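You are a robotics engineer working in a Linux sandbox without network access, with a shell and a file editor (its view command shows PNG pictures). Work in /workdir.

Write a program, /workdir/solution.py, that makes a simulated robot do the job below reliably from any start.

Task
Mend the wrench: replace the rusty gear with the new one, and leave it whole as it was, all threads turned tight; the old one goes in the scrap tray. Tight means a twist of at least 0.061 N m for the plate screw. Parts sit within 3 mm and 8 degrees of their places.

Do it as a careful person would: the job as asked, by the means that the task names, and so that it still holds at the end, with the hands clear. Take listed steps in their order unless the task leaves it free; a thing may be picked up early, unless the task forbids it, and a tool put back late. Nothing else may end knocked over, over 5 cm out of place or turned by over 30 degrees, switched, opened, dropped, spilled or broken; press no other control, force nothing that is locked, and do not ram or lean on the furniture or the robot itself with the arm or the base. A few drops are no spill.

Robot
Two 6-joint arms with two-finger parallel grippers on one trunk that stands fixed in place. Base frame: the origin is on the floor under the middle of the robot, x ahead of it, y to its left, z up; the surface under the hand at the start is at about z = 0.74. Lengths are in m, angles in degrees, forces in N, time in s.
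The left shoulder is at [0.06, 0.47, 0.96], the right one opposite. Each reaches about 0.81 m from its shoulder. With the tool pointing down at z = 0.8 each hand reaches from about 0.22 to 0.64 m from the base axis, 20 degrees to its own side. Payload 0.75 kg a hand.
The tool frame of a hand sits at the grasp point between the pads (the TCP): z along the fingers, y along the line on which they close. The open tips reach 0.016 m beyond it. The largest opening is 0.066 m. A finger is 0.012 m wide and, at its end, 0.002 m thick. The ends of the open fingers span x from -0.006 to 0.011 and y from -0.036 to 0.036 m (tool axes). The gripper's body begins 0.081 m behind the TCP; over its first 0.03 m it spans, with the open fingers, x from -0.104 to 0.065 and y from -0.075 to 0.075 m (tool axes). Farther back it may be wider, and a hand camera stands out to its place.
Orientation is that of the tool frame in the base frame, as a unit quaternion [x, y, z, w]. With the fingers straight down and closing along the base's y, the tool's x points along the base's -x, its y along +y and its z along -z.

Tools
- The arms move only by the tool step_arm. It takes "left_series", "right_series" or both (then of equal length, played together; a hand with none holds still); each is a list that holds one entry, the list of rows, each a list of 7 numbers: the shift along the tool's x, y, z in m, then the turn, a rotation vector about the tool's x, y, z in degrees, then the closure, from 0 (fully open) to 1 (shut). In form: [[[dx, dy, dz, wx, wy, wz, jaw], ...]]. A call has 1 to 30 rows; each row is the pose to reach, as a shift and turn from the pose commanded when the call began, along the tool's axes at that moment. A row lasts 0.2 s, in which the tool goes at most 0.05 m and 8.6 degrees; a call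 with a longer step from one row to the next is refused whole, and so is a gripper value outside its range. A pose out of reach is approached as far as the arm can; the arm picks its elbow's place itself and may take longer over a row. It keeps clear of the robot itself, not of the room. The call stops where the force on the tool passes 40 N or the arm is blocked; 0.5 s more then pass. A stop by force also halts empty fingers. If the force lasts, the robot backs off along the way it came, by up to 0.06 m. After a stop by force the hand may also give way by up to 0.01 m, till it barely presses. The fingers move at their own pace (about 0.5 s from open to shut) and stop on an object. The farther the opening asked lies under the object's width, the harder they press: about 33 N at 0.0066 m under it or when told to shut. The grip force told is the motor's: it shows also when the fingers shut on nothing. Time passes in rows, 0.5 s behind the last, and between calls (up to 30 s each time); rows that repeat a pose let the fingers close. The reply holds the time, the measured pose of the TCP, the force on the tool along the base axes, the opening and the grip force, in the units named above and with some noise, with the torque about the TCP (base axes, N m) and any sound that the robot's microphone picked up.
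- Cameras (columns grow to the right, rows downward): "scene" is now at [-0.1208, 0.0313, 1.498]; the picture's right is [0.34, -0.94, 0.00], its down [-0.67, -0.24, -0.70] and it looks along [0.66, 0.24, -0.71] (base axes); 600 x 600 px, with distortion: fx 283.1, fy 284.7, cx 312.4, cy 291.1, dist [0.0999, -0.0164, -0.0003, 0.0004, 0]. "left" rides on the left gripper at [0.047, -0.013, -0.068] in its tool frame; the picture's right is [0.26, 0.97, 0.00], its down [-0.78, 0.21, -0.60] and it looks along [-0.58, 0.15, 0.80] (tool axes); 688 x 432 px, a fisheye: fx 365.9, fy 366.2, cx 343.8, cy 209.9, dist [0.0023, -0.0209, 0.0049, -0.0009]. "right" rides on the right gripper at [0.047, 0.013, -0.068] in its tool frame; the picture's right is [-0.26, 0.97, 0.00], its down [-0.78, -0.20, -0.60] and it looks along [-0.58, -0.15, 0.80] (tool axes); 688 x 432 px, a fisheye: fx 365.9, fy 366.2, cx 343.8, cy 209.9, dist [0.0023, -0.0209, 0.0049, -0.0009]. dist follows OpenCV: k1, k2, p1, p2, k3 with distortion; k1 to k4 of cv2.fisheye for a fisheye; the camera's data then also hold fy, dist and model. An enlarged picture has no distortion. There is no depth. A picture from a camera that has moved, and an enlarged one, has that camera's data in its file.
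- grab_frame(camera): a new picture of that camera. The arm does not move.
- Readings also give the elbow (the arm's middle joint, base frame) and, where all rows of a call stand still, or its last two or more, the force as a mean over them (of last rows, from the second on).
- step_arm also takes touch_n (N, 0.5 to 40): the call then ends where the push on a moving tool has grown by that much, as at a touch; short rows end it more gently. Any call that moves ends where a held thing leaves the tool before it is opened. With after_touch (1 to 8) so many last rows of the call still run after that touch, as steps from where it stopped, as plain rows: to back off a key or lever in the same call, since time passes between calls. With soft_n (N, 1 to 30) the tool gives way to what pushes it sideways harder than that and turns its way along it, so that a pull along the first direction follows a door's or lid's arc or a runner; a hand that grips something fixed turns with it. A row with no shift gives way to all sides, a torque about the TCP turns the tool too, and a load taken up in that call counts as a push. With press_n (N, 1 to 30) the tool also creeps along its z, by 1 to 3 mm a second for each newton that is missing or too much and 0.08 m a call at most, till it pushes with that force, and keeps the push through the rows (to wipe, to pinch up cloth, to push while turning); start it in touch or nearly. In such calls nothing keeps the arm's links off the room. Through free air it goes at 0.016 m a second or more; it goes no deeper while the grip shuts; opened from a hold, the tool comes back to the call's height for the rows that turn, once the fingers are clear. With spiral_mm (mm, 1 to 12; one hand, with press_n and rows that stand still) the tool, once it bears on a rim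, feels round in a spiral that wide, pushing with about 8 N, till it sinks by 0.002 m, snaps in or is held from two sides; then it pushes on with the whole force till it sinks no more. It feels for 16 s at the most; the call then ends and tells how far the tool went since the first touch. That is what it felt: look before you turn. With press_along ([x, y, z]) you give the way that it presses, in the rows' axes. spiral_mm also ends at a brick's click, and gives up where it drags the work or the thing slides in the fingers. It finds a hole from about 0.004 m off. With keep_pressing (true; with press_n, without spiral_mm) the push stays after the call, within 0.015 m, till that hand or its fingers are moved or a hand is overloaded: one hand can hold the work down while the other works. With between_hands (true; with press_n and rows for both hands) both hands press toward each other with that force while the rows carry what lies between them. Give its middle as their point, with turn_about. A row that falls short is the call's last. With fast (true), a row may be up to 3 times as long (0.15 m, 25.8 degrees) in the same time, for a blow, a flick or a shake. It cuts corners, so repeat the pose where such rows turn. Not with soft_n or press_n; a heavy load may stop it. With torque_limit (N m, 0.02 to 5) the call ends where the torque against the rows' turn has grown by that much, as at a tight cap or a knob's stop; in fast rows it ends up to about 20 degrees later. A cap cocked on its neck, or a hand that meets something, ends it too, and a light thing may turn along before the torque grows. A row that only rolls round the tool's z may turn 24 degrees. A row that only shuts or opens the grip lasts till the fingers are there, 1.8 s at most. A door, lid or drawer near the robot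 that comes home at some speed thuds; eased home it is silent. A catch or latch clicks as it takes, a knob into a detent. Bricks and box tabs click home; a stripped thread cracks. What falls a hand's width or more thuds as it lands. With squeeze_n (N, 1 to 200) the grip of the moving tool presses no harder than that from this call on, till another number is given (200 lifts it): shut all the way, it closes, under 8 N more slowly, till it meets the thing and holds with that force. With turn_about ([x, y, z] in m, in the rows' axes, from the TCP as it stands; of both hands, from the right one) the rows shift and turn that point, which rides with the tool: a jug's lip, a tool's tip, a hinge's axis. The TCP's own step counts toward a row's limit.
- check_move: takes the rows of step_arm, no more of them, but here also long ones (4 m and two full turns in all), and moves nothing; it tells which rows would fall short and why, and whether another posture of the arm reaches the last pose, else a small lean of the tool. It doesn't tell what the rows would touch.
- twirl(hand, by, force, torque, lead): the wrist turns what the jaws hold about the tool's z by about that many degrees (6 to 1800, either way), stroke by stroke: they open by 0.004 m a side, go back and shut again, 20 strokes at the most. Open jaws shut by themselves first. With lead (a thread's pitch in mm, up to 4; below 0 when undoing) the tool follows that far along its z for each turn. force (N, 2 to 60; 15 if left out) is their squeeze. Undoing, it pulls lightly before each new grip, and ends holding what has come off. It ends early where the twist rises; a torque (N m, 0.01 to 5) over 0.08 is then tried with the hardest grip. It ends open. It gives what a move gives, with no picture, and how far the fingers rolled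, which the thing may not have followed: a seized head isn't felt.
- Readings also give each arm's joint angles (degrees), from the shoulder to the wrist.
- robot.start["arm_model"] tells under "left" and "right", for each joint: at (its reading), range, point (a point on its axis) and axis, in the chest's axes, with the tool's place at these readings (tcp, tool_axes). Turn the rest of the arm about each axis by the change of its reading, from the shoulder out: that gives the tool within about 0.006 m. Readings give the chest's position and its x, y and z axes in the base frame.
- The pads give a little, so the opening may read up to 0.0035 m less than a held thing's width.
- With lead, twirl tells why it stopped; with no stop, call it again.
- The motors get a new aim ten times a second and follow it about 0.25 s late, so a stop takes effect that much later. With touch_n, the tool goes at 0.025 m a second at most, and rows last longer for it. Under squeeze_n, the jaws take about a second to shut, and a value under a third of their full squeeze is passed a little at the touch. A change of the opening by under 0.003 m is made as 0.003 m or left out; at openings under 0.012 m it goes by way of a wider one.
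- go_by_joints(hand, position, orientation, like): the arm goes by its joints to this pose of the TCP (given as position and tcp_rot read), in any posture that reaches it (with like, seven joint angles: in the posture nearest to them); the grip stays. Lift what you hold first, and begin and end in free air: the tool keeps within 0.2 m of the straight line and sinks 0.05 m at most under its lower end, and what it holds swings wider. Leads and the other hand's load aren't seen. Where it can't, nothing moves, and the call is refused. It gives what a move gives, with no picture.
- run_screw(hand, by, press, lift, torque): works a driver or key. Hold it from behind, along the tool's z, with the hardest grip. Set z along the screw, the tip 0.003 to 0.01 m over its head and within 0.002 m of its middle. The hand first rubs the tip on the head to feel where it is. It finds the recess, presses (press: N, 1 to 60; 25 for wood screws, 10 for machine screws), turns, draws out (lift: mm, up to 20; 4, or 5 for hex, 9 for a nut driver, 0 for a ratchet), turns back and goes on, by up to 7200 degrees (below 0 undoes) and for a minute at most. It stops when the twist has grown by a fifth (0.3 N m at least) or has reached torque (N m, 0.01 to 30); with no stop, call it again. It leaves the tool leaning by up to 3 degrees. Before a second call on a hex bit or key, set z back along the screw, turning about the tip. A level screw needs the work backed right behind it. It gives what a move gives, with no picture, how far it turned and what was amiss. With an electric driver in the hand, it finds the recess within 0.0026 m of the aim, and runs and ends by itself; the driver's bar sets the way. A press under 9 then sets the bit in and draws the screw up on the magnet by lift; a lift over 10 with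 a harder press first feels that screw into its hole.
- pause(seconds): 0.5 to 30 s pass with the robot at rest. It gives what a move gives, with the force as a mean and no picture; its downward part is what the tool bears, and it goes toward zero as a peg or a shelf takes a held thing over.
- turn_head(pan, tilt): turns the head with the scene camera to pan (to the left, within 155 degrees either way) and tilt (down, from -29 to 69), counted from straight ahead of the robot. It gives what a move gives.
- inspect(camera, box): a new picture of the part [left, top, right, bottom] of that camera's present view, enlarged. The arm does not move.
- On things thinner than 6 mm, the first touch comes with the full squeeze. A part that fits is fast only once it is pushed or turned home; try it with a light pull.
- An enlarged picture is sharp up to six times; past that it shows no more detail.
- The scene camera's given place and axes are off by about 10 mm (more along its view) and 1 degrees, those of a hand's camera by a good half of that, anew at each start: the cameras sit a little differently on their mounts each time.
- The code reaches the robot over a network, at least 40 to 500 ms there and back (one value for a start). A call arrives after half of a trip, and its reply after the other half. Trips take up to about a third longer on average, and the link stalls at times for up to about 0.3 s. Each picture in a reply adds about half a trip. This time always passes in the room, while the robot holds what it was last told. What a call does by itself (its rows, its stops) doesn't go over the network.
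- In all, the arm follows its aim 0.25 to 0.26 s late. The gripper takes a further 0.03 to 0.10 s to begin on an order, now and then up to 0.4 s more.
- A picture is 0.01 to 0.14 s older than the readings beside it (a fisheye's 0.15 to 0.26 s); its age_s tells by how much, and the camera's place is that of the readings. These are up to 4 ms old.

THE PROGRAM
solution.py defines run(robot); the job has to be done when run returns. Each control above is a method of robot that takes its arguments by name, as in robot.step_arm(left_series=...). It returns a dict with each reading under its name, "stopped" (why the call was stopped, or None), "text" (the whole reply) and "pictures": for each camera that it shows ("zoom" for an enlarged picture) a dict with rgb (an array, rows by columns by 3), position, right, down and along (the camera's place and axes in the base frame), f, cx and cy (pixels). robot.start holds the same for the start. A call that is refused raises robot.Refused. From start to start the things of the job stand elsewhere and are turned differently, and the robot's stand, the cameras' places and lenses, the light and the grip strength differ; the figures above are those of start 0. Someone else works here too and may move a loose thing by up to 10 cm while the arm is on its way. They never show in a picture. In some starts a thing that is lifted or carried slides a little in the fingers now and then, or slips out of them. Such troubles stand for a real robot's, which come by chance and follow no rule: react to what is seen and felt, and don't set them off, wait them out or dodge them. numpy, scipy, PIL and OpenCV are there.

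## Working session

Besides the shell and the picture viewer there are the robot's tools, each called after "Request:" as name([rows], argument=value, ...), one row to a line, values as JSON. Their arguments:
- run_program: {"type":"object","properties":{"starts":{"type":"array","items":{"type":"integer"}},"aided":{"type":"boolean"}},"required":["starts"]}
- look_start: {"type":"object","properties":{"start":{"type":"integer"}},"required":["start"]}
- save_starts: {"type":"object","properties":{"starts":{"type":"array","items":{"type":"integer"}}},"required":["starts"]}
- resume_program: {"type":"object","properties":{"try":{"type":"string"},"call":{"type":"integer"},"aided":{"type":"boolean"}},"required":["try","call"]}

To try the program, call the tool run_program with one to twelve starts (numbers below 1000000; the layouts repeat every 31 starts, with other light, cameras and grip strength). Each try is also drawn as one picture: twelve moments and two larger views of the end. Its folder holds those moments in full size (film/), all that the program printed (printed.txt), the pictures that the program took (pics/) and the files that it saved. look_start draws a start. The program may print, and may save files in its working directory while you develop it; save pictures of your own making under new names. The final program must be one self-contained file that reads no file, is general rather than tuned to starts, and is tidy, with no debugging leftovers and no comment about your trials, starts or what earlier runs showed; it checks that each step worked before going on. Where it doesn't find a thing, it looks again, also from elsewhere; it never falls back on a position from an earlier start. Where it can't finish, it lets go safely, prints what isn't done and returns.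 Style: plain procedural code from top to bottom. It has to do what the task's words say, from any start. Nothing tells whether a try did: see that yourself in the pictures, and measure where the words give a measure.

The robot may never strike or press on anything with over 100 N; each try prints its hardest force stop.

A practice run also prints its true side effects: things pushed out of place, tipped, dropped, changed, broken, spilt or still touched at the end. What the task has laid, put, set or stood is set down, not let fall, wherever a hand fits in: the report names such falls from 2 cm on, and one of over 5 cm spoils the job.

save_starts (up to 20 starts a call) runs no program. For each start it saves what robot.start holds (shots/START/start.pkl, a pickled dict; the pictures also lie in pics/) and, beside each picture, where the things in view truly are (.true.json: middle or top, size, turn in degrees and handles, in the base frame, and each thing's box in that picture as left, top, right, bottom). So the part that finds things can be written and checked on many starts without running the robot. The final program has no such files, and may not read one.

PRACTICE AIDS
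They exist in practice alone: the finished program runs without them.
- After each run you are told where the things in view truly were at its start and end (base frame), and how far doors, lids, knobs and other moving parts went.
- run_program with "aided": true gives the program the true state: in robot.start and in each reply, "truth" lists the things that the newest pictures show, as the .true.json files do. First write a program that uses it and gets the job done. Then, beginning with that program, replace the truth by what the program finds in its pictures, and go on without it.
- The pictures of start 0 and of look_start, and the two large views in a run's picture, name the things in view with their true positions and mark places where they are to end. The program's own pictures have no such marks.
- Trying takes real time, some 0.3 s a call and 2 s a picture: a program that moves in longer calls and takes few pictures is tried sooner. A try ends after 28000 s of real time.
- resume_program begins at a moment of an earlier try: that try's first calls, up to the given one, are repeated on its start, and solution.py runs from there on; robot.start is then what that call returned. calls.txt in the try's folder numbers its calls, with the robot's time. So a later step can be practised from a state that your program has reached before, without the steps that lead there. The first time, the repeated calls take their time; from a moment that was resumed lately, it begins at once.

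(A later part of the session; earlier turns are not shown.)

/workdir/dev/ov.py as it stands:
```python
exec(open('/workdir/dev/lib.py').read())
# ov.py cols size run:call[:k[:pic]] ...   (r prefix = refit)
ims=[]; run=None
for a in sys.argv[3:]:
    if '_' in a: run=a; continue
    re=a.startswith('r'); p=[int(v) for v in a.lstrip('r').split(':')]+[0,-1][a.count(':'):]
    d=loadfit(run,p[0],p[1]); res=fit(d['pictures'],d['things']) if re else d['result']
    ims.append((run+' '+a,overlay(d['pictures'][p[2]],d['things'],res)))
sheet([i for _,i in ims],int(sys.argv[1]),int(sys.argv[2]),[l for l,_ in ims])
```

```bash
cd /workdir; for s in 0 1 2 3 4 5; do echo "--- $s"; grep -E "=====|STOP.*force|Error|Unfinished|Abort|heard|out of reach" runs/030_start$s/log.txt | cut -c1-200 | awk '{k=$2 $3 $4 $5 $6; if(k!=p||$2=="=====")print; p=k}' | head -24; done
```

```text
--- 0
[21] ===== survey t 27.8 slack [ 0.   -0.73  0.65  0.25 -0.45 -0.1 ]
[48] step_arm  None ['heard: pop']
[49] step_arm STOP stopped in row 4 (right hand): the force on the tool passed its limit at 40 N (the readings are from after the stop); the commanded pose is now the measured one []
[73] ===== lever t 96.9 slack [-2.62 -1.4  -0.74 -1.2   0.29  0.18]
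    raise Unfinished("the plate's screws did not come loose")
<run_path>.Unfinished: the plate's screws did not come loose
--- 1
[21] ===== survey t 28.1 slack [-0.14 -0.62  0.21  0.25 -0.47 -0.24]
[53] step_arm  None ['heard: pop']
[69] ===== lever t 93.5 slack [ 0.11 -1.31 -0.13  1.2  -0.47 -0.49]
[317] ===== plate t 539.3 slack [ 0.26 -1.17 -0.14  1.2  -0.41 -0.41]
[363] ===== rusty t 597.6 slack [ 0.13 -1.58  0.12  1.07 -0.62 -0.26]
[433] ===== gear t 697.4 slack [ 0.14 -1.83 -0.5   0.89 -0.22  0.04]
[481] ===== covered t 759.0 slack [ 0.14 -1.79 -0.47  1.06 -0.19 -0.2 ]
[858] ===== tight t 1357.1 slack [-0.06  0.07 -0.7  -0.02  0.51 -0.4 ]
[900] step_arm  None ['heard: snap']
[903] ===== done t 1421.0 slack [ 0.01  0.11 -0.63  0.03  0.32 -0.17]
--- 2
[21] ===== survey t 28.0 slack [ 0.   -1.28  1.42  0.25 -0.62 -0.11]
[56] step_arm  None ['heard: pop']
[74] ===== lever t 100.3 slack [ 0.   -1.58  0.37 -0.04  0.07 -0.24]
[534] ===== plate t 910.7 slack [-0.11 -0.11 -0.11 -0.54  0.44  0.74]
    raise Unfinished(f"the {name} was not found")
<run_path>.Unfinished: the rusty gear was not found
--- 3
[21] ===== survey t 31.8 slack [ 0.   -0.78  0.5   0.25 -0.61 -0.34]
[48] step_arm  None ['heard: pop']
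[68] ===== lever t 103.6 slack [ 0.   -0.36  0.34  0.22 -0.28 -0.12]
[344] ===== plate t 636.1 slack [-0.   -0.23  0.22  0.39 -0.27 -0.26]
[387] ===== rusty t 696.6 slack [ 0.08 -0.73 -0.15 -0.13 -0.24  0.11]
[451] ===== gear t 793.9 slack [-0.01 -0.74 -0.41  0.2  -0.47  0.08]
    raise Unfinished(f"the {name} was not found")
<run_path>.Unfinished: the plate was not found
--- 4
[21] ===== survey t 28.2 slack [ 0.   -1.08  1.09  0.25 -0.67  0.08]
[52] step_arm  None ['heard: pop']
[53] step_arm STOP stopped in row 4 (right hand): the force on the tool passed its limit at 40 N (the readings are from after the stop); the commanded pose is now the measured one []
[89] ===== lever t 113.7 slack [ 0.01 -1.35  0.38 -0.42 -1.2   0.18]
[436] step_arm  None ['left hand out of reach, approached as far as the arm can: row 15 (row 15: joint 2 at its end (1 is at the shoulder); short by 0.002 m and 3.0 degrees)']
--- 5
[21] ===== survey t 29.0 slack [ 0.   -0.87  0.77  0.25 -0.54 -0.18]
[46] step_arm  None ['heard: pop']
[68] ===== lever t 95.4 slack [ 0.   -0.6   0.34  0.59 -0.28 -0.31]
[337] ===== plate t 575.0 slack [-0.04 -0.06  0.59  0.11 -0.43 -0.23]
[379] ===== rusty t 632.9 slack [ 0.03 -0.75 -0.16 -0.23 -0.3   0.21]
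[438] ===== gear t 714.1 slack [-0.06 -1.07 -0.15  0.51 -0.49 -0.06]
[486] ===== covered t 782.2 slack [-0.01 -0.97 -0.01  0.41 -0.48 -0.05]
[844] ===== tight t 1370.8 slack [-0.03 -0.27 -0.25  0.01  0.11 -0.39]
[889] step_arm  None ['heard: snap']
[894] ===== done t 1444.5 slack [-0.03 -0.02  0.3   0.06  0.17 -0.32]
```

```bash
cd /workdir && for s in 0 4; do sed -n '/pull_off/,/set_down/p' runs/030_start$s/log.txt | cut -c1-190 | head -24; done; for s in 1 2 3 5; do echo $s; grep " right \[" runs/030_start$s/log.txt | tail -5 | cut -c1-150; done
```

```text
[31] >> pull_off 
[32] right [  -4.12 -146.36   67.68   30.82   -0.25  -89.7 ] [0.6, 1.2, 2.7] [41.5, 37.5, 0.0, 86.9, 36.6, 40.0, 105.4]
[33] right [  -4.73 -146.56   59.68   30.82   -0.25  -89.7 ] [1.31, 1.25, 3.42] [41.5, 38.4, 0.0, 87.2, 37.5, 39.1, 104.2]
[34] right [  -5.04 -147.05   51.28   30.56   -0.05  -89.9 ] [-1.11, -0.84, 3.19] [41.5, 39.3, 0.0, 87.2, 38.0, 38.6, 103.6]
[35] right [  -5.04 -147.06   44.48   30.56   -0.05  -89.9 ] [-2.25, -1.68, 3.34] [41.5, 40.1, 0.0, 87.2, 38.5, 38.0, 102.9]
[36] right [  -4.83 -146.56   39.48   30.74   -0.22  -89.9 ] [-0.75, -0.14, 3.39] [41.5, 40.7, 0.0, 87.2, 39.2, 37.4, 102.1]
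[37] right [  -4.23 -146.17   35.18   30.76   -0.25  -90.  ] [-3.84, -3.78, 6.14] [41.5, 41.3, 0.0, 87.2, 39.9, 36.8, 101.4]
[38] right [  -4.22 -145.37   34.58   31.17   -0.3   -89.9 ] [-5.36, -6.28, 11.76] [41.5, 41.4, 0.0, 87.2, 40.6, 36.6, 100.7]
[39] right [  -3.91 -144.37   33.68   31.43   -0.35  -89.8 ] [-7.76, -9.57, 17.15] [41.5, 41.6, 0.0, 87.2, 41.3, 36.4, 100.0]
[40] right [  -3.79 -142.37   30.58   31.74   -0.35  -89.8 ] [-9.75, -10.87, 19.39] [41.6, 42.2, 0.0, 86.9, 41.7, 36.1, 99.6]
[41] right [  -3.86 -140.17   23.68   31.84   -0.5   -89.4 ] [-8.58, -8.94, 19.09] [41.8, 43.1, 0.0, 86.6, 42.5, 35.3, 98.6]
[42] right [  -3.65 -138.97   18.38   31.92   -0.72  -89.3 ] [-6.7, -5.86, 15.77] [41.9, 43.9, 0.0, 86.5, 43.2, 34.6, 97.8]
[43] right [  -3.45 -138.98   15.58   31.94   -0.7   -89.2 ] [-8.12, -7.36, 19.43] [41.9, 44.3, 0.0, 86.3, 43.5, 34.5, 97.5]
[44] right [  -3.15 -138.78   15.38   32.1    -0.65  -89.1 ] [-14.99, -16.1, 28.88] [41.9, 44.4, 0.0, 86.3, 43.9, 34.5, 96.9]
[45] steer miss [-0.6 -0.3 -0.4] t 59.6 tool [  0.92 -27.12  49.05  -0.04   0.28  90.  ] lag [-0.08 -0.64  0.57  0.3  -0.59 -0.14] F [-3.41, 3.05, 0.0] T [0.16, 0.08, 0.09] w 0.0126 33.3
[46] steer miss [-0.3 -0.3 -0.5] t 61.0 tool [  0.72 -27.12  49.15  -0.04   0.34  90.  ] lag [-0.03 -0.99  0.33  0.26 -0.59 -0.18] F [-3.83, 3.97, -2.56] T [0.15, -0.01, 0.02] w 0.0126 32.9
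[47] steer miss [-0.6 -0.7 -0.6] t 62.3 tool [  1.02 -26.8   49.27   0.11   0.33  90.  ] lag [ 0.03 -1.4   0.22  0.37 -0.77 -0.2 ] F [-10.47, 11.18, -7.1] T [0.1, -0.01, 0.04] w 0.0126 32.8
[48] step_arm  None ['heard: pop']
[48] steer miss [-1.3  0.1 -2.5] t 63.6 tool [  1.66 -27.57  51.19  -0.07   0.15  89.9 ] lag [ 0.07 -1.63  0.11  0.44 -0.7  -0.22] F [-0.98, 2.4, -4.01] T [0.13, 0.11, 0.04] w 0.0126 33.0
[49] right [ -15.49 -151.14   17.28   27.7     2.23  -91.7 ] [1.1, -3.3, 6.0] [42.1, 43.1, 0.0, 86.7, 36.9, 38.9, 105.4]
[49] step_arm STOP stopped in row 4 (right hand): the force on the tool passed its limit at 40 N (the readings are from after the stop); the commanded pose is now the measured one []
[50] right [ -33.61 -187.03   26.29   24.62    4.09  -81.8 ] [-6.9, -10.0, 3.8] [40.6, 37.6, 0.0, 94.6, 34.6, 39.9, 96.2]
[50] step_arm STOP stopped in row 3 (right hand): the force on the tool passed its limit at 40 N (the readings are from after the stop); the commanded pose is now the measured one []
[51] steer miss [28.1 33.7  1.4] t 67.6 tool [-27.77 -60.54  57.26  -2.05   0.01  88.8 ] lag [-4.34 -1.65  0.53 -2.13  0.54  0.1 ] F [3.88, -10.71, -0.18] T [-0.11, 0.11, -0.08] w 0.0126 32.
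[31] >> pull_off 
[32] right [   3.14 -132.23   62.04   30.59    0.07  -90.1 ] [-2.1, -3.3, 2.1] [38.1, 44.5, 0.0, 74.3, 33.5, 46.1, 108.3]
[33] right [   3.84 -132.52   54.34   30.41   -0.06  -90.5 ] [-0.59, -0.94, 3.27] [38.1, 45.4, 0.0, 74.3, 33.7, 45.3, 108.2]
[34] right [   3.84 -132.42   48.74   30.33   -0.08  -90.3 ] [1.35, 0.5, 3.24] [38.1, 46.0, 0.0, 74.4, 34.1, 44.7, 107.5]
[35] right [   3.34 -132.53   43.34   30.51   -0.06  -90.2 ] [2.12, 1.26, 3.37] [38.1, 46.4, 0.0, 74.6, 34.6, 44.1, 106.8]
[36] right [   3.84 -132.22   38.84   30.67   -0.36  -90.1 ] [2.39, 1.32, 3.58] [38.1, 46.9, 0.0, 74.8, 35.1, 43.3, 106.1]
[37] right [   4.84 -132.11   37.24   31.     -0.53  -90.2 ] [-2.65, -3.33, 8.32] [38.0, 47.1, 0.0, 74.8, 35.7, 42.9, 105.5]
[38] right [   5.03 -131.01   36.24   31.36   -0.38  -89.6 ] [-4.56, -6.11, 14.15] [38.0, 47.3, 0.0, 74.8, 36.4, 42.7, 104.6]
[39] right [   5.31 -129.91   35.74   31.85   -0.4   -89.7 ] [-10.39, -11.56, 20.11] [38.0, 47.5, 0.0, 74.7, 37.0, 42.6, 104.0]
[40] right [   5.29 -127.51   32.14   31.95   -0.4   -90.  ] [-9.93, -10.85, 21.31] [38.1, 48.2, 0.0, 74.3, 37.4, 42.4, 104.0]
[41] right [   5.26 -125.21   25.64   32.01   -0.7   -89.6 ] [-7.27, -6.68, 18.87] [38.4, 48.9, 0.0, 74.1, 37.7, 41.3, 103.4]
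[42] right [   5.15 -124.31   17.64   32.04   -0.92  -89.2 ] [-5.2, -4.27, 16.42] [38.5, 49.9, 0.0, 74.1, 38.4, 40.3, 102.2]
[43] right [   5.35 -124.31   17.54   32.29   -0.82  -89.1 ] [-11.45, -10.91, 22.74] [38.4, 49.9, 0.0, 74.1, 38.9, 40.4, 101.7]
[44] steer miss [-0.1 -0.1 -0.1] t 58.6 tool [  0.12 -26.38  50.56   0.45   0.42  89.5 ] lag [-0.17 -0.83  1.33 -0.04 -0.89 -0.09] F [-7.23, 7.48, -0.49] T [-0.14, -0.12, 0.06] w 0.0127 33.1
[45] steer miss [-0.3  0.1  0.5] t 59.9 tool [  0.33 -26.5   49.97   0.35   0.39  89.5 ] lag [-0.14 -1.18  0.97 -0.08 -0.62 -0.08] F [1.63, -1.48, 0.61] T [-0.16, 0.01, 0.09] w 0.0127 32.1
[46] steer miss [-0.8  0.7  0.5] t 61.1 tool [  0.76 -27.08  49.97   0.17   0.23  89.6 ] lag [-0.13 -1.49  0.62 -0.07 -0.41 -0.18] F [11.39, -11.68, -2.37] T [0.04, 0.17, 0.0] w 0.0127 33.4
[47] steer miss [-0.4  0.  -0. ] t 62.4 tool [  0.45 -26.49  50.48   0.34   0.4   89.6 ] lag [-0.1  -1.88  0.54 -0.07 -0.76 -0.19] F [-2.58, 2.0, -6.28] T [-0.12, -0.1, 0.06] w 0.0127 33.5
[48] steer miss [-0.4 -0.1 -0. ] t 63.6 tool [  0.39 -26.35  50.49   0.35   0.48  89.6 ] lag [-0.06 -2.25  0.32 -0.1  -0.68 -0.21] F [-2.29, 2.65, -8.76] T [-0.13, -0.06, 0.04] w 0.0127 33.4
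[49] steer miss [-0.4  0.  -0. ] t 64.9 tool [  0.42 -26.48  50.46   0.35   0.48  89.6 ] lag [-0.04 -2.65  0.15 -0.07 -0.69 -0.26] F [-5.02, 5.65, -12.0] T [-0.08, -0.04, 0.0] w 0.0127 33.2
[50] steer miss [-0.5  0.  -0. ] t 66.1 tool [  0.53 -26.49  50.48   0.34   0.39  89.5 ] lag [-0.03 -2.95 -0.21 -0.02 -0.5  -0.17] F [2.44, -2.7, -12.55] T [-0.06, -0.02, 0.13] w 0.0127 32.7
[51] steer miss [-0.5  0.1 -0. ] t 67.4 tool [  0.54 -26.5   50.45   0.35   0.39  89.5 ] lag [-0.01 -3.32 -0.44 -0.02 -0.55 -0.15] F [2.57, -2.36, -14.92] T [0.08, 0.14, 0.0] w 0.0127 32.9
[52] step_arm  None ['heard: pop']
[52] steer miss [ -7.2   8.  -25. ] t 68.7 tool [  6.7  -33.84  75.31  -1.66  -1.32  89.5 ] lag [ 0.   -2.25  1.29 -0.22 -1.29 -0.18] F [1.09, -1.21, -4.13] T [0.15, 0.06, 0.06] w 0.0127 32.
[53] right [ -10.09 -138.08   19.24   27.6     2.97  -91.5 ] [2.0, -1.5, 7.4] [38.5, 48.7, 0.0, 74.5, 33.0, 46.0, 108.8]
1
[40] right [   1.44 -140.03   35.88   31.18   -0.19  -89.9 ] [-5.21, -7.27, 14.25] [46.0, 36.1, 0.0, 98.1, 45.5, 30.2, 98.9]
[41] right [   1.05 -138.73   35.28   31.51   -0.21  -90.  ] [-9.22, -11.77, 20.85] [46.0, 36.3, 0.0, 98.1, 46.4, 30.0, 98.1]
[42] right [   0.35 -136.13   34.68   32.     -0.09  -89.6 ] [-12.17, -15.31, 27.11] [46.2, 36.5, 0.0, 97.9, 47.5, 29.8, 96.9]
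[54] right [  -5.37 -145.01   90.58   29.26    0.85  -90.1 ] [-0.2, 0.1, -0.3] [46.3, 28.8, 0.0, 97.6, 35.1, 37.5, 110.8]
[55] right [ -96.07 -505.97  247.36    1.15   -0.24   -0.5 ] [4.3, 2.1, 2.4] [13.5, -26.3, 0.0, 127.2, 1.0, 78.7, 13.5]
2
[45] right [  -1.72 -144.75   32.6    31.19    0.12  -89.7 ] [-10.05, -11.35, 17.42] [37.7, 47.6, 0.0, 75.0, 36.9, 43.5, 102.9]
[46] right [  -1.51 -143.36   32.2    31.62    0.05  -89.7 ] [-10.55, -11.19, 20.94] [37.7, 47.8, 0.0, 75.0, 37.6, 43.3, 102.3]
[47] right [  -1.09 -140.06   28.8    32.03   -0.1   -89.4 ] [-15.72, -14.45, 22.61] [37.9, 48.4, 0.0, 74.6, 38.1, 42.8, 101.7]
[57] right [  -8.06 -150.02   96.7    29.11    1.41  -90.1 ] [-6.1, -5.9, 0.0] [37.9, 40.7, 0.0, 73.9, 30.7, 52.1, 110.8]
[58] right [-196.09 -508.18  245.43    1.49   -0.82   -0.9 ] [5.2, 1.9, 2.2] [12.8, -25.9, 0.0, 127.1, 1.3, 77.8, 13.0]
3
[39] right [  -1.99 -140.94   38.58   31.07   -0.6   -89.8 ] [-2.35, -4.28, 11.29] [41.4, 40.7, 0.0, 87.2, 39.6, 36.8, 101.8]
[40] right [  -2.09 -139.84   38.08   31.41   -0.57  -89.8 ] [-5.49, -7.74, 17.0] [41.4, 40.9, 0.0, 87.2, 40.3, 36.7, 101.2]
[41] right [  -2.18 -138.64   37.58   31.82   -0.62  -89.6 ] [-11.2, -13.78, 24.02] [41.4, 41.0, 0.0, 87.2, 41.1, 36.5, 100.4]
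[49] right [  -9.87 -145.26  113.68   29.49    0.82  -90.4 ] [-0.5, -0.8, -5.2] [41.6, 32.3, 0.0, 85.4, 31.4, 47.1, 112.6]
[50] right [-152.79 -505.4   243.63    1.23   -0.21   -0.8 ] [5.3, 3.1, 2.3] [12.9, -26.1, 0.0, 127.2, 1.3, 78.4, 13.0]
5
[38] right [   4.79 -147.31   38.77   31.19   -0.57  -89.9 ] [-4.06, -5.41, 10.07] [41.2, 40.6, 0.0, 89.0, 41.3, 35.7, 99.9]
[39] right [   4.99 -146.41   38.67   31.61   -0.67  -90.  ] [-7.9, -9.94, 18.1] [41.1, 40.7, 0.0, 89.0, 42.2, 35.6, 99.1]
[40] right [   5.8  -145.22   38.57   32.02   -0.72  -89.9 ] [-10.97, -13.25, 23.39] [41.1, 40.8, 0.0, 89.0, 43.0, 35.3, 98.3]
[47] right [  -2.47 -151.91  122.57   29.51    0.99  -90.2 ] [-1.5, -0.6, -5.5] [41.4, 31.1, 0.0, 87.2, 31.7, 46.6, 112.0]
[48] right [-141.29 -507.9   250.49    1.16   -0.04   -0.6 ] [5.2, 1.6, 3.1] [12.8, -25.8, 0.0, 126.9, 1.2, 78.7, 12.9]
```

```bash
cd /workdir && sed -n '/===== plate/,$p' runs/030_start2/log.txt | cut -c1-230 | head -60
```

```text
[534] ===== plate t 910.7 slack [-0.11 -0.11 -0.11 -0.54  0.44  0.74]
[535]    truth ratchet pawl (-1 -28 6) y-1 t0; gear (-97 -3 0) y145 t0; plate (-80 130 8) y0 t0; plate screw (-91 98 0) y1 t0; plate screw (-67 98 0) y-75 t0; lever (-12 101 0) y-90 t0; rusty gear (0 1 6) y-88 t0; scrap tray (75 2
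[535] CHECKPOINT plate
[535] >> find tray 
[536] glide miss [-0.5 -1.9 -3.2] t 912.5 tool [-77.31 145.8   89.2   -0.18  -0.45 -89.5 ] lag [ 0.18 -0.39 -0.94 -0.51  0.67  0.75] F [0.1, -1.6, -5.3] T [-0.05, -0.09, 0.11] w 0.0463 0.1
[537] glide miss [ 1.7 -2.4  3.8] t 916.2 tool [ 55.38 215.88 136.2    0.02   1.02   0.7 ] lag [-0.14  0.58 -0.74 -0.73  0.19  0.94] F [-9.9, 2.2, -0.4] T [0.06, -0.09, -0.09] w 0.066 0.2
[539] fit 0.0s cam [ 0.42 -0.13  0.43 -0.03 -0.12 -0.02] board 100%/100
[539] identify tray True 1 guesses 0.1s [0] [44.] [  74.96  215.18    0.36   -0.08    0.21 -179.95] 75%/123
[539] >> take rusty gear 
[540] glide miss [-0.8 -1.5  1. ] t 920.6 tool [  0.41  -1.2   87.83   0.68   0.   -89.5 ] lag [ 0.41  0.41 -0.19 -0.09 -0.19 -0.2 ] F [-10.1, 11.3, 0.4] T [0.01, -0.14, 0.09] w 0.032 0.0
[542] fit 0.1s cam [ 0.3  -0.37  0.04 -0.02  0.05 -0.04] board 91%/263 body 98%/317 pawl 47%/95 rusty gear 57%/68
[542]      body on None [-0.5   0.52  0.    0.    0.   -0.12] sd [0.08 0.08 0.   0.   0.   0.12]
[542]      rusty gear on body [ 0.7  -0.13  6.    0.    0.    1.9 ] sd [0.16 0.15 0.   0.   0.   1.12]
[543] steer miss [ -2.1   0.7 -18.8] t 922.6 tool [  2.26  -3.41  78.76   0.33  -0.36 -88.5 ] lag [ 0.38  0.65 -0.   -0.07 -0.08  0.46] F [-1.04, 1.75, 2.46] T [0.07, 0.08, -0.12] w 0.032 0.1
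[544] steer miss [-0.6  1.2 -9.3] t 923.9 tool [  0.82  -3.89  69.29   0.4   -0.25 -88.5 ] lag [ 0.21  0.88 -0.48  0.02  0.66  0.38] F [1.48, -0.4, 2.72] T [0.08, 0.12, -0.09] w 0.032 0.1
[545] steer miss [ 0.7 -0.  -2. ] t 925.2 tool [ -0.34  -2.82  62.02   0.86   0.2  -88.1 ] lag [ 0.12  0.56 -0.38 -0.08  0.03  0.09] F [-6.14, 6.4, 1.65] T [0.01, -0.03, -0.1] w 0.032 0.1
[546] steer miss [ 0.7 -0.7  1.2] t 926.5 tool [ -0.3   -2.15  58.84   1.02   0.37 -88.  ] lag [ 0.08  0.32 -0.15 -0.06 -0.36 -0.02] F [-9.51, 9.3, 1.63] T [0.09, 0.1, -0.03] w 0.032 0.0
[547] steer miss [-0.2  0.5  3.5] t 927.9 tool [  0.47  -3.31  56.48   0.59   0.01 -88.  ] lag [ 0.01  0.17 -0.34 -0.    0.44 -0.14] F [3.66, -3.0, 0.61] T [0.11, 0.07, -0.06] w 0.032 0.0
[548] set_jaws t 929.0 tool [  0.27  -3.49  57.48   0.58   0.01 -88.  ] lag [-0.02  0.27 -0.33 -0.01  0.35 -0.16] F [1.59, -0.86, 0.54] T [-0.04, -0.01, -0.05] w 0.0186 32.7
[548] >> draw_off rusty gear False 
[549] steer miss [ 0.3 -0.3 19.4] t 930.3 tool [  0.04  -3.32  60.09   0.67   0.1  -88.  ] lag [-0.02 -1.66 -0.15 -0.1   0.24  0.06] F [6.37, -5.85, -6.82] T [0.09, 0.08, -0.05] w 0.0186 33.1
[550] steer miss [ 1.  -1.  15.5] t 931.6 tool [ -0.46  -2.72  64.01   0.81   0.34 -88.1 ] lag [ 0.   -2.21  0.08 -0.17 -0.1   0.15] F [3.22, -3.13, -9.14] T [-0.12, -0.15, 0.01] w 0.0186 32.8
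[551] steer miss [-0.   0.2  6.5] t 932.9 tool [  0.23  -3.5   72.96   0.4   -0.08 -88.  ] lag [ 0.01 -2.1   0.05 -0.15  0.06  0.13] F [11.54, -10.45, -7.57] T [-0.03, -0.02, 0.02] w 0.0186 33.1
[552] step_arm STOP stopped in row 3 (left hand): the held thing left the tool; the commanded pose is now the measured one []
[552] >> take rusty gear 
[552] >> find rusty gear 
[553] glide miss [1.7 0.1 5.9] t 938.4 tool [-15.72  -1.    99.07  -0.03   0.2    0.1 ] lag [ 0.27 -1.09 -0.19  0.02  0.79  0.29] F [11.4, -10.9, -3.0] T [0.14, 0.07, -0.08] w 0.066 0.0
[555] fit 0.1s cam [ 0.19 -0.69  0.06 -0.06  0.02  0.02] board 65%/304 body 97%/331 pawl 57%/104
[555]      body on None [-0.47  0.46  0.    0.    0.   -0.23] sd [0.09 0.1  0.   0.   0.   0.13]
[556] glide miss [-2.1 -0.  -2.2] t 943.0 tool [  2.9   14.15 107.21  -0.18  -0.55 -90.2 ] lag [-0.31 -0.78 -0.6   0.12  0.68 -0.36] F [-0.7, -0.1, -3.2] T [-0.1, -0.01, 0.09] w 0.066 0.0
[558] fit 0.1s cam [ 0.13 -0.28 -0.19 -0.04  0.02  0.02] board 90%/357 body 98%/350 pawl 48%/90
[558]      body on None [-0.55  0.34  0.    0.    0.   -0.21] sd [0.08 0.09 0.   0.   0.   0.12]
[558] identify rusty gear False 12 guesses 0.1s [ 0 11  4  9] [-10. -12. -16. -17.] [-0.88 -1.57  0.    0.    0.   -0.46] 17%/46
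[558] >> patches rusty gear  
[558] << patches []
[559] glide miss [ 4.8 -2.1  0.9] t 947.5 tool [-54.71 152.28 199.09  -0.56   0.15   0.1 ] lag [-0.2   0.13 -1.05 -0.37  1.19  0.64] F [8.1, -5.4, 0.7] T [0.01, 0.07, -0.07] w 0.066 0.0
[562] fit 0.1s cam [ 4.36  7.67 -6.71 -0.32 -0.12 -0.29] board 86%/379 body 92%/65 pawl 50%/11
[562] >> patches rusty gear  
[562] << patches [array([ 31.71, 190.17,  33.51])]
[563] glide miss [-0.3  2.7  3. ] t 953.6 tool [ 17.13 187.63 102.    -0.58   0.26   0.5 ] lag [ 0.38  0.88 -1.19 -0.5   0.64  0.36] F [-9.2, 4.8, 0.9] T [0.02, -0.12, -0.11] w 0.066 0.1
[565] fit 0.0s cam [ 0.29  0.02  0.62  0.   -0.09  0.01] board 84%/88 body 100%/28
[565]      body on None [-0.56  0.46  0.    0.    0.   -0.21] sd [0.43 0.48 0.   0.   0.   0.25]
[565] identify rusty gear False 12 guesses 0.1s [ 0 11 10  1] [-8. -8. -8. -9.] [ 27.91 236.77   0.     0.     0.    -0.01] 0%/21
[566] glide miss [-3.3  3.2  2.8] t 958.0 tool [ 35.02 202.17 102.22  -0.56   0.   -90.3 ] lag [-0.34  0.28 -0.43 -0.85  0.55  0.23] F [-4.4, -0.2, 1.5] T [0.01, 0.15, 0.1] w 0.066 0.0
[568] fit 0.0s cam [ 0.33 -0.03  0.32  0.06 -0.04  0.02] board 81%/214 body 75%/82 pawl 10%/17
[568]      body on None [-0.69  0.29  0.    0.    0.   -0.2 ] sd [0.39 0.51 0.   0.   0.   0.25]
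[569] glide miss [-0.3 -1.5  0.1] t 962.4 tool [-44.85 181.63 199.92  -0.6   -0.41   0.  ] lag [ 0.74 -0.11 -0.87 -0.61  1.25  1.29] F [8.6, -4.2, -1.0] T [0.0, -0.12, -0.11] w 0.066 0.2
[571] fit 0.0s cam [ 0.07 -0.41  0.43 -0.02  0.01 -0.02] board 71%/392 body 97%/140 pawl 50%/16
[571]      body on None [-0.59  0.46  0.    0.    0.   -0.22] sd [0.24 0.26 0.   0.   0.   0.24]
[571] >> patches rusty gear  
[571] << patches [array([ 20.79, 211.96,   0.84])]
[572] glide miss [-2.2  1.2  4.4] t 965.3 tool [  7.97 210.91 100.62  -0.43  -0.21   0.3 ] lag [-0.25  0.79 -1.25 -0.72  0.97  0.15] F [-7.3, 2.0, 1.5] T [0.09, 0.08, 0.11] w 0.066 0.0
[574] fit 0.0s cam [ 0.1  -0.02  0.49 -0.02 -0.04 -0.03] board 80%/99 body 100%/25
[574]      body on None [-0.54  0.52  0.    0.    0.   -0.22] sd [0.53 0.5  0.   0.   0.   0.25]
[574] identify rusty gear False 12 guesses 0.1s [ 1  0  2 11] [ -8.  -8.  -8. -10.] [ 34.07 257.32   0.     0.     0.     3.75] 11%/27
[575] glide miss [-0.2  1.3  2.4] t 969.7 tool [ 21.14 225.8  102.59  -0.44   0.68 -89.5 ] lag [-0.15  0.45 -0.76 -1.08  0.84  0.19] F [-7.4, 2.0, 0.3] T [0.03, -0.06, 0.11] w 0.066 0.1
[577] fit 0.0s cam [ 0.33 -0.01  0.23  0.02 -0.03  0.07] board 90%/170 body 86%/76 pawl 10%/13
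[577]      body on None [-0.67  0.36  0.    0.    0.   -0.22] sd [0.41 0.54 0.   0.   0.   0.25]
[577] identify rusty gear False 12 guesses 0.1s [ 0 11 10  8] [-10. -10. -10. -10.] [ 65.99 219.36   0.     0.     0.     3.74] 0%/25
[578] glide miss [ 3.1 -3.4  2. ] t 974.2 tool [-48.13 -46.75 198.02   0.59   0.03   0.6 ] lag [ 0.27  2.38 -4.1   0.05  2.29  0.34] F [-11.1, 12.8, -3.3] T [-0.14, -0.02, -0.11] w 0.066 0.0
```

```bash
cd /workdir && sed -n '/===== gear/,$p' runs/030_start3/log.txt | grep -v "body on" | cut -c1-330 | awk 'NR<22 || /truth|patches \[|identify/'; grep truth runs/030_start3/log.txt | cut -c1-300 | head -4; python3 dev/ov.py 3 520 030_start3 456:0:0 456 459:0:0 459 2>&1 | tail -2
```

```text
[451] ===== gear t 793.9 slack [-0.01 -0.74 -0.41  0.2  -0.47  0.08]
[452]    truth ratchet pawl (-0 -29 6) y0 t0; gear (-0 0 6) y0 t0; plate (-79 129 8) y0 t0; plate screw (-92 98 0) y-171 t0; plate screw (-68 98 0) y139 t0; lever (-9 99 0) y-90 t0; rusty gear (77 213 4) y90 t0; wrench body (1 -119 0) y0 t0; scrap tray (75 215 0) y0 t0
[452] CHECKPOINT gear
[452] >> take plate 
[452] >> find plate 
[453] glide miss [-3.4  2.8 -4.6] t 795.9 tool [ 9.55 -6.04 90.54 -1.6  -1.59  0.1 ] lag [-0.03 -1.55 -0.24  0.36 -0.11  0.07] F [-0.1, 0.3, -5.1] T [-0.11, -0.04, -0.03] w 0.0315 0.1
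[454] glide miss [-5.   3.7 -6.5] t 798.8 tool [-90.46 144.65 111.49  -1.42  -1.58   0.  ] lag [-0.29 -0.55  0.2   0.34  0.24 -0.29] F [5.0, -6.8, -2.9] T [0.06, -0.02, -0.03] w 0.0657 0.1
[456] fit 0.1s cam [-0.15  0.06 -0.12  0.01 -0.03  0.  ] board 43%/430 body 100%/27
[456] identify plate True 1 guesses 0.1s [0] [85.] [-78.48 147.87   7.44  -0.12   1.4   -0.04] 94%/157
[457] glide miss [-3.3 -0.5 -0.1] t 803.9 tool [-74.7  145.32  86.11   0.16   1.13 -90.  ] lag [-0.21  0.4  -0.49  0.46  0.14 -0.55] F [-6.9, 5.2, 0.6] T [-0.08, 0.0, 0.13] w 0.0456 0.1
[458] glide miss [-2.5  1.1  1.7] t 805.5 tool [-75.45 143.86  45.78  -0.19   1.43 -89.9 ] lag [ 0.2   0.13  0.75  0.35 -0.28 -0.36] F [1.5, -0.8, 2.8] T [0.11, 0.03, 0.04] w 0.0456 0.0
[460] fit 0.1s cam [-0.28 -0.05 -0.43 -0.15  0.02 -0.02] board 87%/182 body 100%/31 plate 88%/267 near screw 27%/129 far screw 26%/127 new gear 10%/3
[460]      plate on None [-79.03 147.08   7.44  -0.12   1.4   -0.02] sd [0.09 0.07 0.   0.   0.   0.13]
[461] steer miss [  1.   -1.3 -14.3] t 808.2 tool [-79.32 145.4   43.75  -0.04   2.08 -89.6 ] lag [ 0.25 -0.01  0.52  0.25  0.13 -0.46] F [2.5, -0.94, 1.1] T [-0.03, -0.13, 0.08] w 0.0456 0.0
[462] steer miss [  0.3  -0.5 -14.1] t 809.6 tool [-78.7  144.6   43.54  -0.04   1.65 -90.1 ] lag [ 0.12 -0.05  0.53  0.63 -0.1  -0.54] F [2.09, -0.96, 1.25] T [0.04, 0.09, -0.02] w 0.0456 0.2
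[463] steer miss [ 0.4 -0.5 -7.3] t 811.2 tool [-78.9  144.69  36.79  -0.21   1.43 -90.1 ] lag [ 0.13  0.37  0.22  0.4   0.28 -0.28] F [1.29, -0.02, 3.31] T [0.04, 0.09, -0.06] w 0.0456 0.1
[464] steer miss [ 0.9 -1.4 -2.5] t 812.6 tool [-79.29 145.48  31.94   0.06   1.66 -90.1 ] lag [ 0.17  0.21  0.18  0.48 -0.11 -0.28] F [-1.24, 1.72, 3.21] T [0.03, 0.09, 0.02] w 0.0456 0.1
[465] steer miss [-0.3 -0.2  0.4] t 814.1 tool [-78.24 144.4   29.03  -0.25   1.35 -90.  ] lag [ 0.18  0.19  0.11  0.5   0.2  -0.33] F [-1.11, 1.97, 2.5] T [0.09, 0.06, -0.08] w 0.0456 0.0
[466] set_jaws t 815.9 tool [-78.28 144.41  29.02  -0.24   1.39 -90.  ] lag [ 0.19  0.17  0.13  0.47  0.16 -0.31] F [-1.0, 1.9, 2.42] T [0.0, -0.1, -0.05] w 0.0345 29.9
[466] >> draw_off plate True 
[467] steer miss [ 0.1  0.5 -3. ] t 817.4 tool [-78.36 143.95  36.98  -0.44   1.34 -89.9 ] lag [ 0.2  -1.12  0.14  0.25  0.01 -0.29] F [4.2, -3.01, -6.56] T [0.0, -0.09, -0.01] w 0.0345 30.1
[472] identify plate False 1 guesses 0.1s [0] [-38.] [-24.09  46.6    0.02  -0.02  -0.02   1.7 ] 5%/111
[472] << patches [array([-47.79, 100.81, 137.29])]
[472] identify plate False 0 guesses 0.0s [] []
[475] identify plate False 1 guesses 0.1s [0] [-36.] [-27.28  47.41  -0.01  -0.01  -0.01  -0.08] 8%/115
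[475] << patches [array([-29.28,  77.62, 104.04])]
[475] identify plate False 2 guesses 0.2s [0 1] [-31. -43.] [-42.75  72.48   0.     0.     0.   106.99] 17%/137
[475] << patches [array([-29.28,  77.62, 104.04])]
[478] identify plate False 1 guesses 0.0s [0] [-29.] [-26.77  47.86  -0.01  -0.01  -0.01   0.13] 10%/101
[478] << patches [array([-48.93, 115.05, 136.04])]
[478] identify plate False 2 guesses 0.1s [0 1] [-35. -35.] [-60.48 102.14   0.     0.     0.   135.98] 10%/120
[481] identify plate False 1 guesses 0.1s [0] [-28.] [-20.94  48.27  -0.05  -0.03  -0.     0.73] 10%/96
[481] << patches [array([-30.25, 118.25,  90.  ]), array([-45.62,  62.38,  45.  ])]
[481] identify plate False 4 guesses 0.2s [0 1 2 3] [-31. -31. -42. -43.] [-46.87 117.     0.     0.     0.    94.23] 10%/105
[485] << patches [array([ -19. , -143.5,  180. ])]
[489] identify plate False 1 guesses 0.0s [0] [-0.] [-24.84  45.34   0.     0.     0.     0.  ] 0%/0
[489] << patches [array([-28.56,  74.45, 143.34]), array([ 48.24, 209.02, 166.33])]
[489] identify plate False 0 guesses 0.0s [] []
[492] identify plate False 1 guesses 0.0s [0] [-0.] [-24.84  45.34   0.     0.     0.     0.  ] 0%/0
[492] << patches []
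[492] identify plate False 0 guesses 0.0s [] []
[495] << patches []
[498] << patches [array([-43.75,  91.25, 180.  ])]
[501] identify plate False 1 guesses 0.0s [0] [-29.] [-24.99  47.38  -0.01  -0.01   0.02  -0.12] 7%/90
[501] << patches []
[501] identify plate False 0 guesses 0.0s [] []
[504] identify plate False 1 guesses 0.0s [0] [-29.] [-23.48  47.56  -0.03  -0.03  -0.01   1.57] 11%/103
[504] << patches [array([-51.56,  69.21,  50.71]), array([-43.14, 126.65,  98.75])]
[504] identify plate False 4 guesses 0.3s [2 0 1 3] [-39. -44. -44. -44.] [-61.95 123.76   0.     0.     0.    95.77] 7%/121
[507] << patches []
[508]    truth ratchet pawl (-0 -29 6) y0 t0; gear (-0 0 6) y0 t0; plate (-43 90 -2) y-2 t11; plate screw (-54 59 -1) y-179 t21; plate screw (-33 58 -2) y-126 t23; lever (-1 103 0) y-91 t1; rusty gear (77 213 4) y90 t0; scrap tray (75 215 0) y0 t0; wrench body (1 -119 0) y0 t0
[22]    truth gear (-91 -46 0) y-138 t0; plate (-0 -18 28) y0 t0; plate screw (-12 -50 20) y0 t0; plate screw (12 -50 20) y0 t0; lever (-0 -38 32) y0 t0; rusty gear (-0 0 6) y0 t0; wrench body (-0 -119 0) y0 t0; scrap tray (75 215 0) y0 t0
[69]    truth ratchet pawl (1 -28 6) y0 t0; gear (-91 -46 0) y-138 t0; plate (1 -17 28) y0 t0; plate screw (-11 -49 20) y0 t0; plate screw (13 -49 20) y0 t0; lever (-9 99 0) y-90 t0; rusty gear (1 1 6) y0 t0; scrap tray (75 215 0) y0 t0; wrench body (1 -118 0) y0 t0
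[345]    truth ratchet pawl (1 -29 6) y0 t0; gear (-91 -46 0) y-138 t0; plate (-79 129 8) y0 t0; plate screw (-92 98 0) y-171 t0; plate screw (-68 98 0) y139 t0; lever (-9 99 0) y-90 t0; rusty gear (-0 0 6) y0 t0; scrap tray (75 215 0) y0 t0; wrench body (1 -119 0) y0 t0
[388]    truth ratchet pawl (-0 -29 6) y0 t0; gear (-91 -46 0) y-138 t0; plate (-79 129 8) y0 t0; plate screw (-92 98 0) y-171 t0; lever (-9 99 0) y-90 t0; rusty gear (77 213 4) y90 t0; scrap tray (75 215 0) y0 t0; wrench body (1 -119 0) y0 t0
  File "<string>", line 22, in loadfit
FileNotFoundError: [Errno 2] No such file or directory: '/workdir/runs/030_start3/fit_0459_0.pkl'
```

```bash
cd /workdir && grep -A7 "^\[467\]" runs/030_start3/log.txt | cut -c1-230; python3 dev/ov.py 3 520 030_start3 460 472:0:0 475:0:0 475 481 504 2>&1 | tail -2; sed -n 466,471p runs/030_start3/calls.txt
```

```text
[467] steer miss [ 0.1  0.5 -3. ] t 817.4 tool [-78.36 143.95  36.98  -0.44   1.34 -89.9 ] lag [ 0.2  -1.12  0.14  0.25  0.01 -0.29] F [4.2, -3.01, -6.56] T [0.0, -0.09, -0.01] w 0.0345 30.1
[467] << draw_off True
[467] >> seat plate 
[468] glide miss [-2.   1.7 -3.5] t 819.3 tool [-76.56 142.35  98.78  -0.77   0.97 -90.2 ] lag [ 0.2  -1.01 -0.55  0.18  0.26  0.39] F [0.7, -0.6, -6.5] T [-0.05, -0.05, -0.09] w 0.0345 29.8
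[469] step_arm STOP stopped in row 5 (left hand): the held thing left the tool; the commanded pose is now the measured one []
[469] >> take plate 
[469] >> find plate 
[470] glide miss [ 1.2 -0.9  1.5] t 825.4 tool [-41.09  46.22 103.5    0.19  -0.23   0.1 ] lag [ 0.2  -0.74  0.04  0.11  0.34  0.07] F [8.2, -7.8, -2.7] T [0.03, 0.13, -0.09] w 0.066 0.0
[472] fit 0.1s cam [ 0.07  0.35 -0.43  0.14  0.01 -0.02] board 86%/338 body 85%/181 new gear 79%/181
[472]      body on None [-0.31  0.2   0.    0.    0.    0.22] sd [0.11 0.1  0.   0.   0.   0.16]
466 815.9 s step_arm
467 817.4 s step_arm
468 819.3 s step_arm
469 821.7 s step_arm
470 825.4 s step_arm
471 825.7 s grab_frame
```

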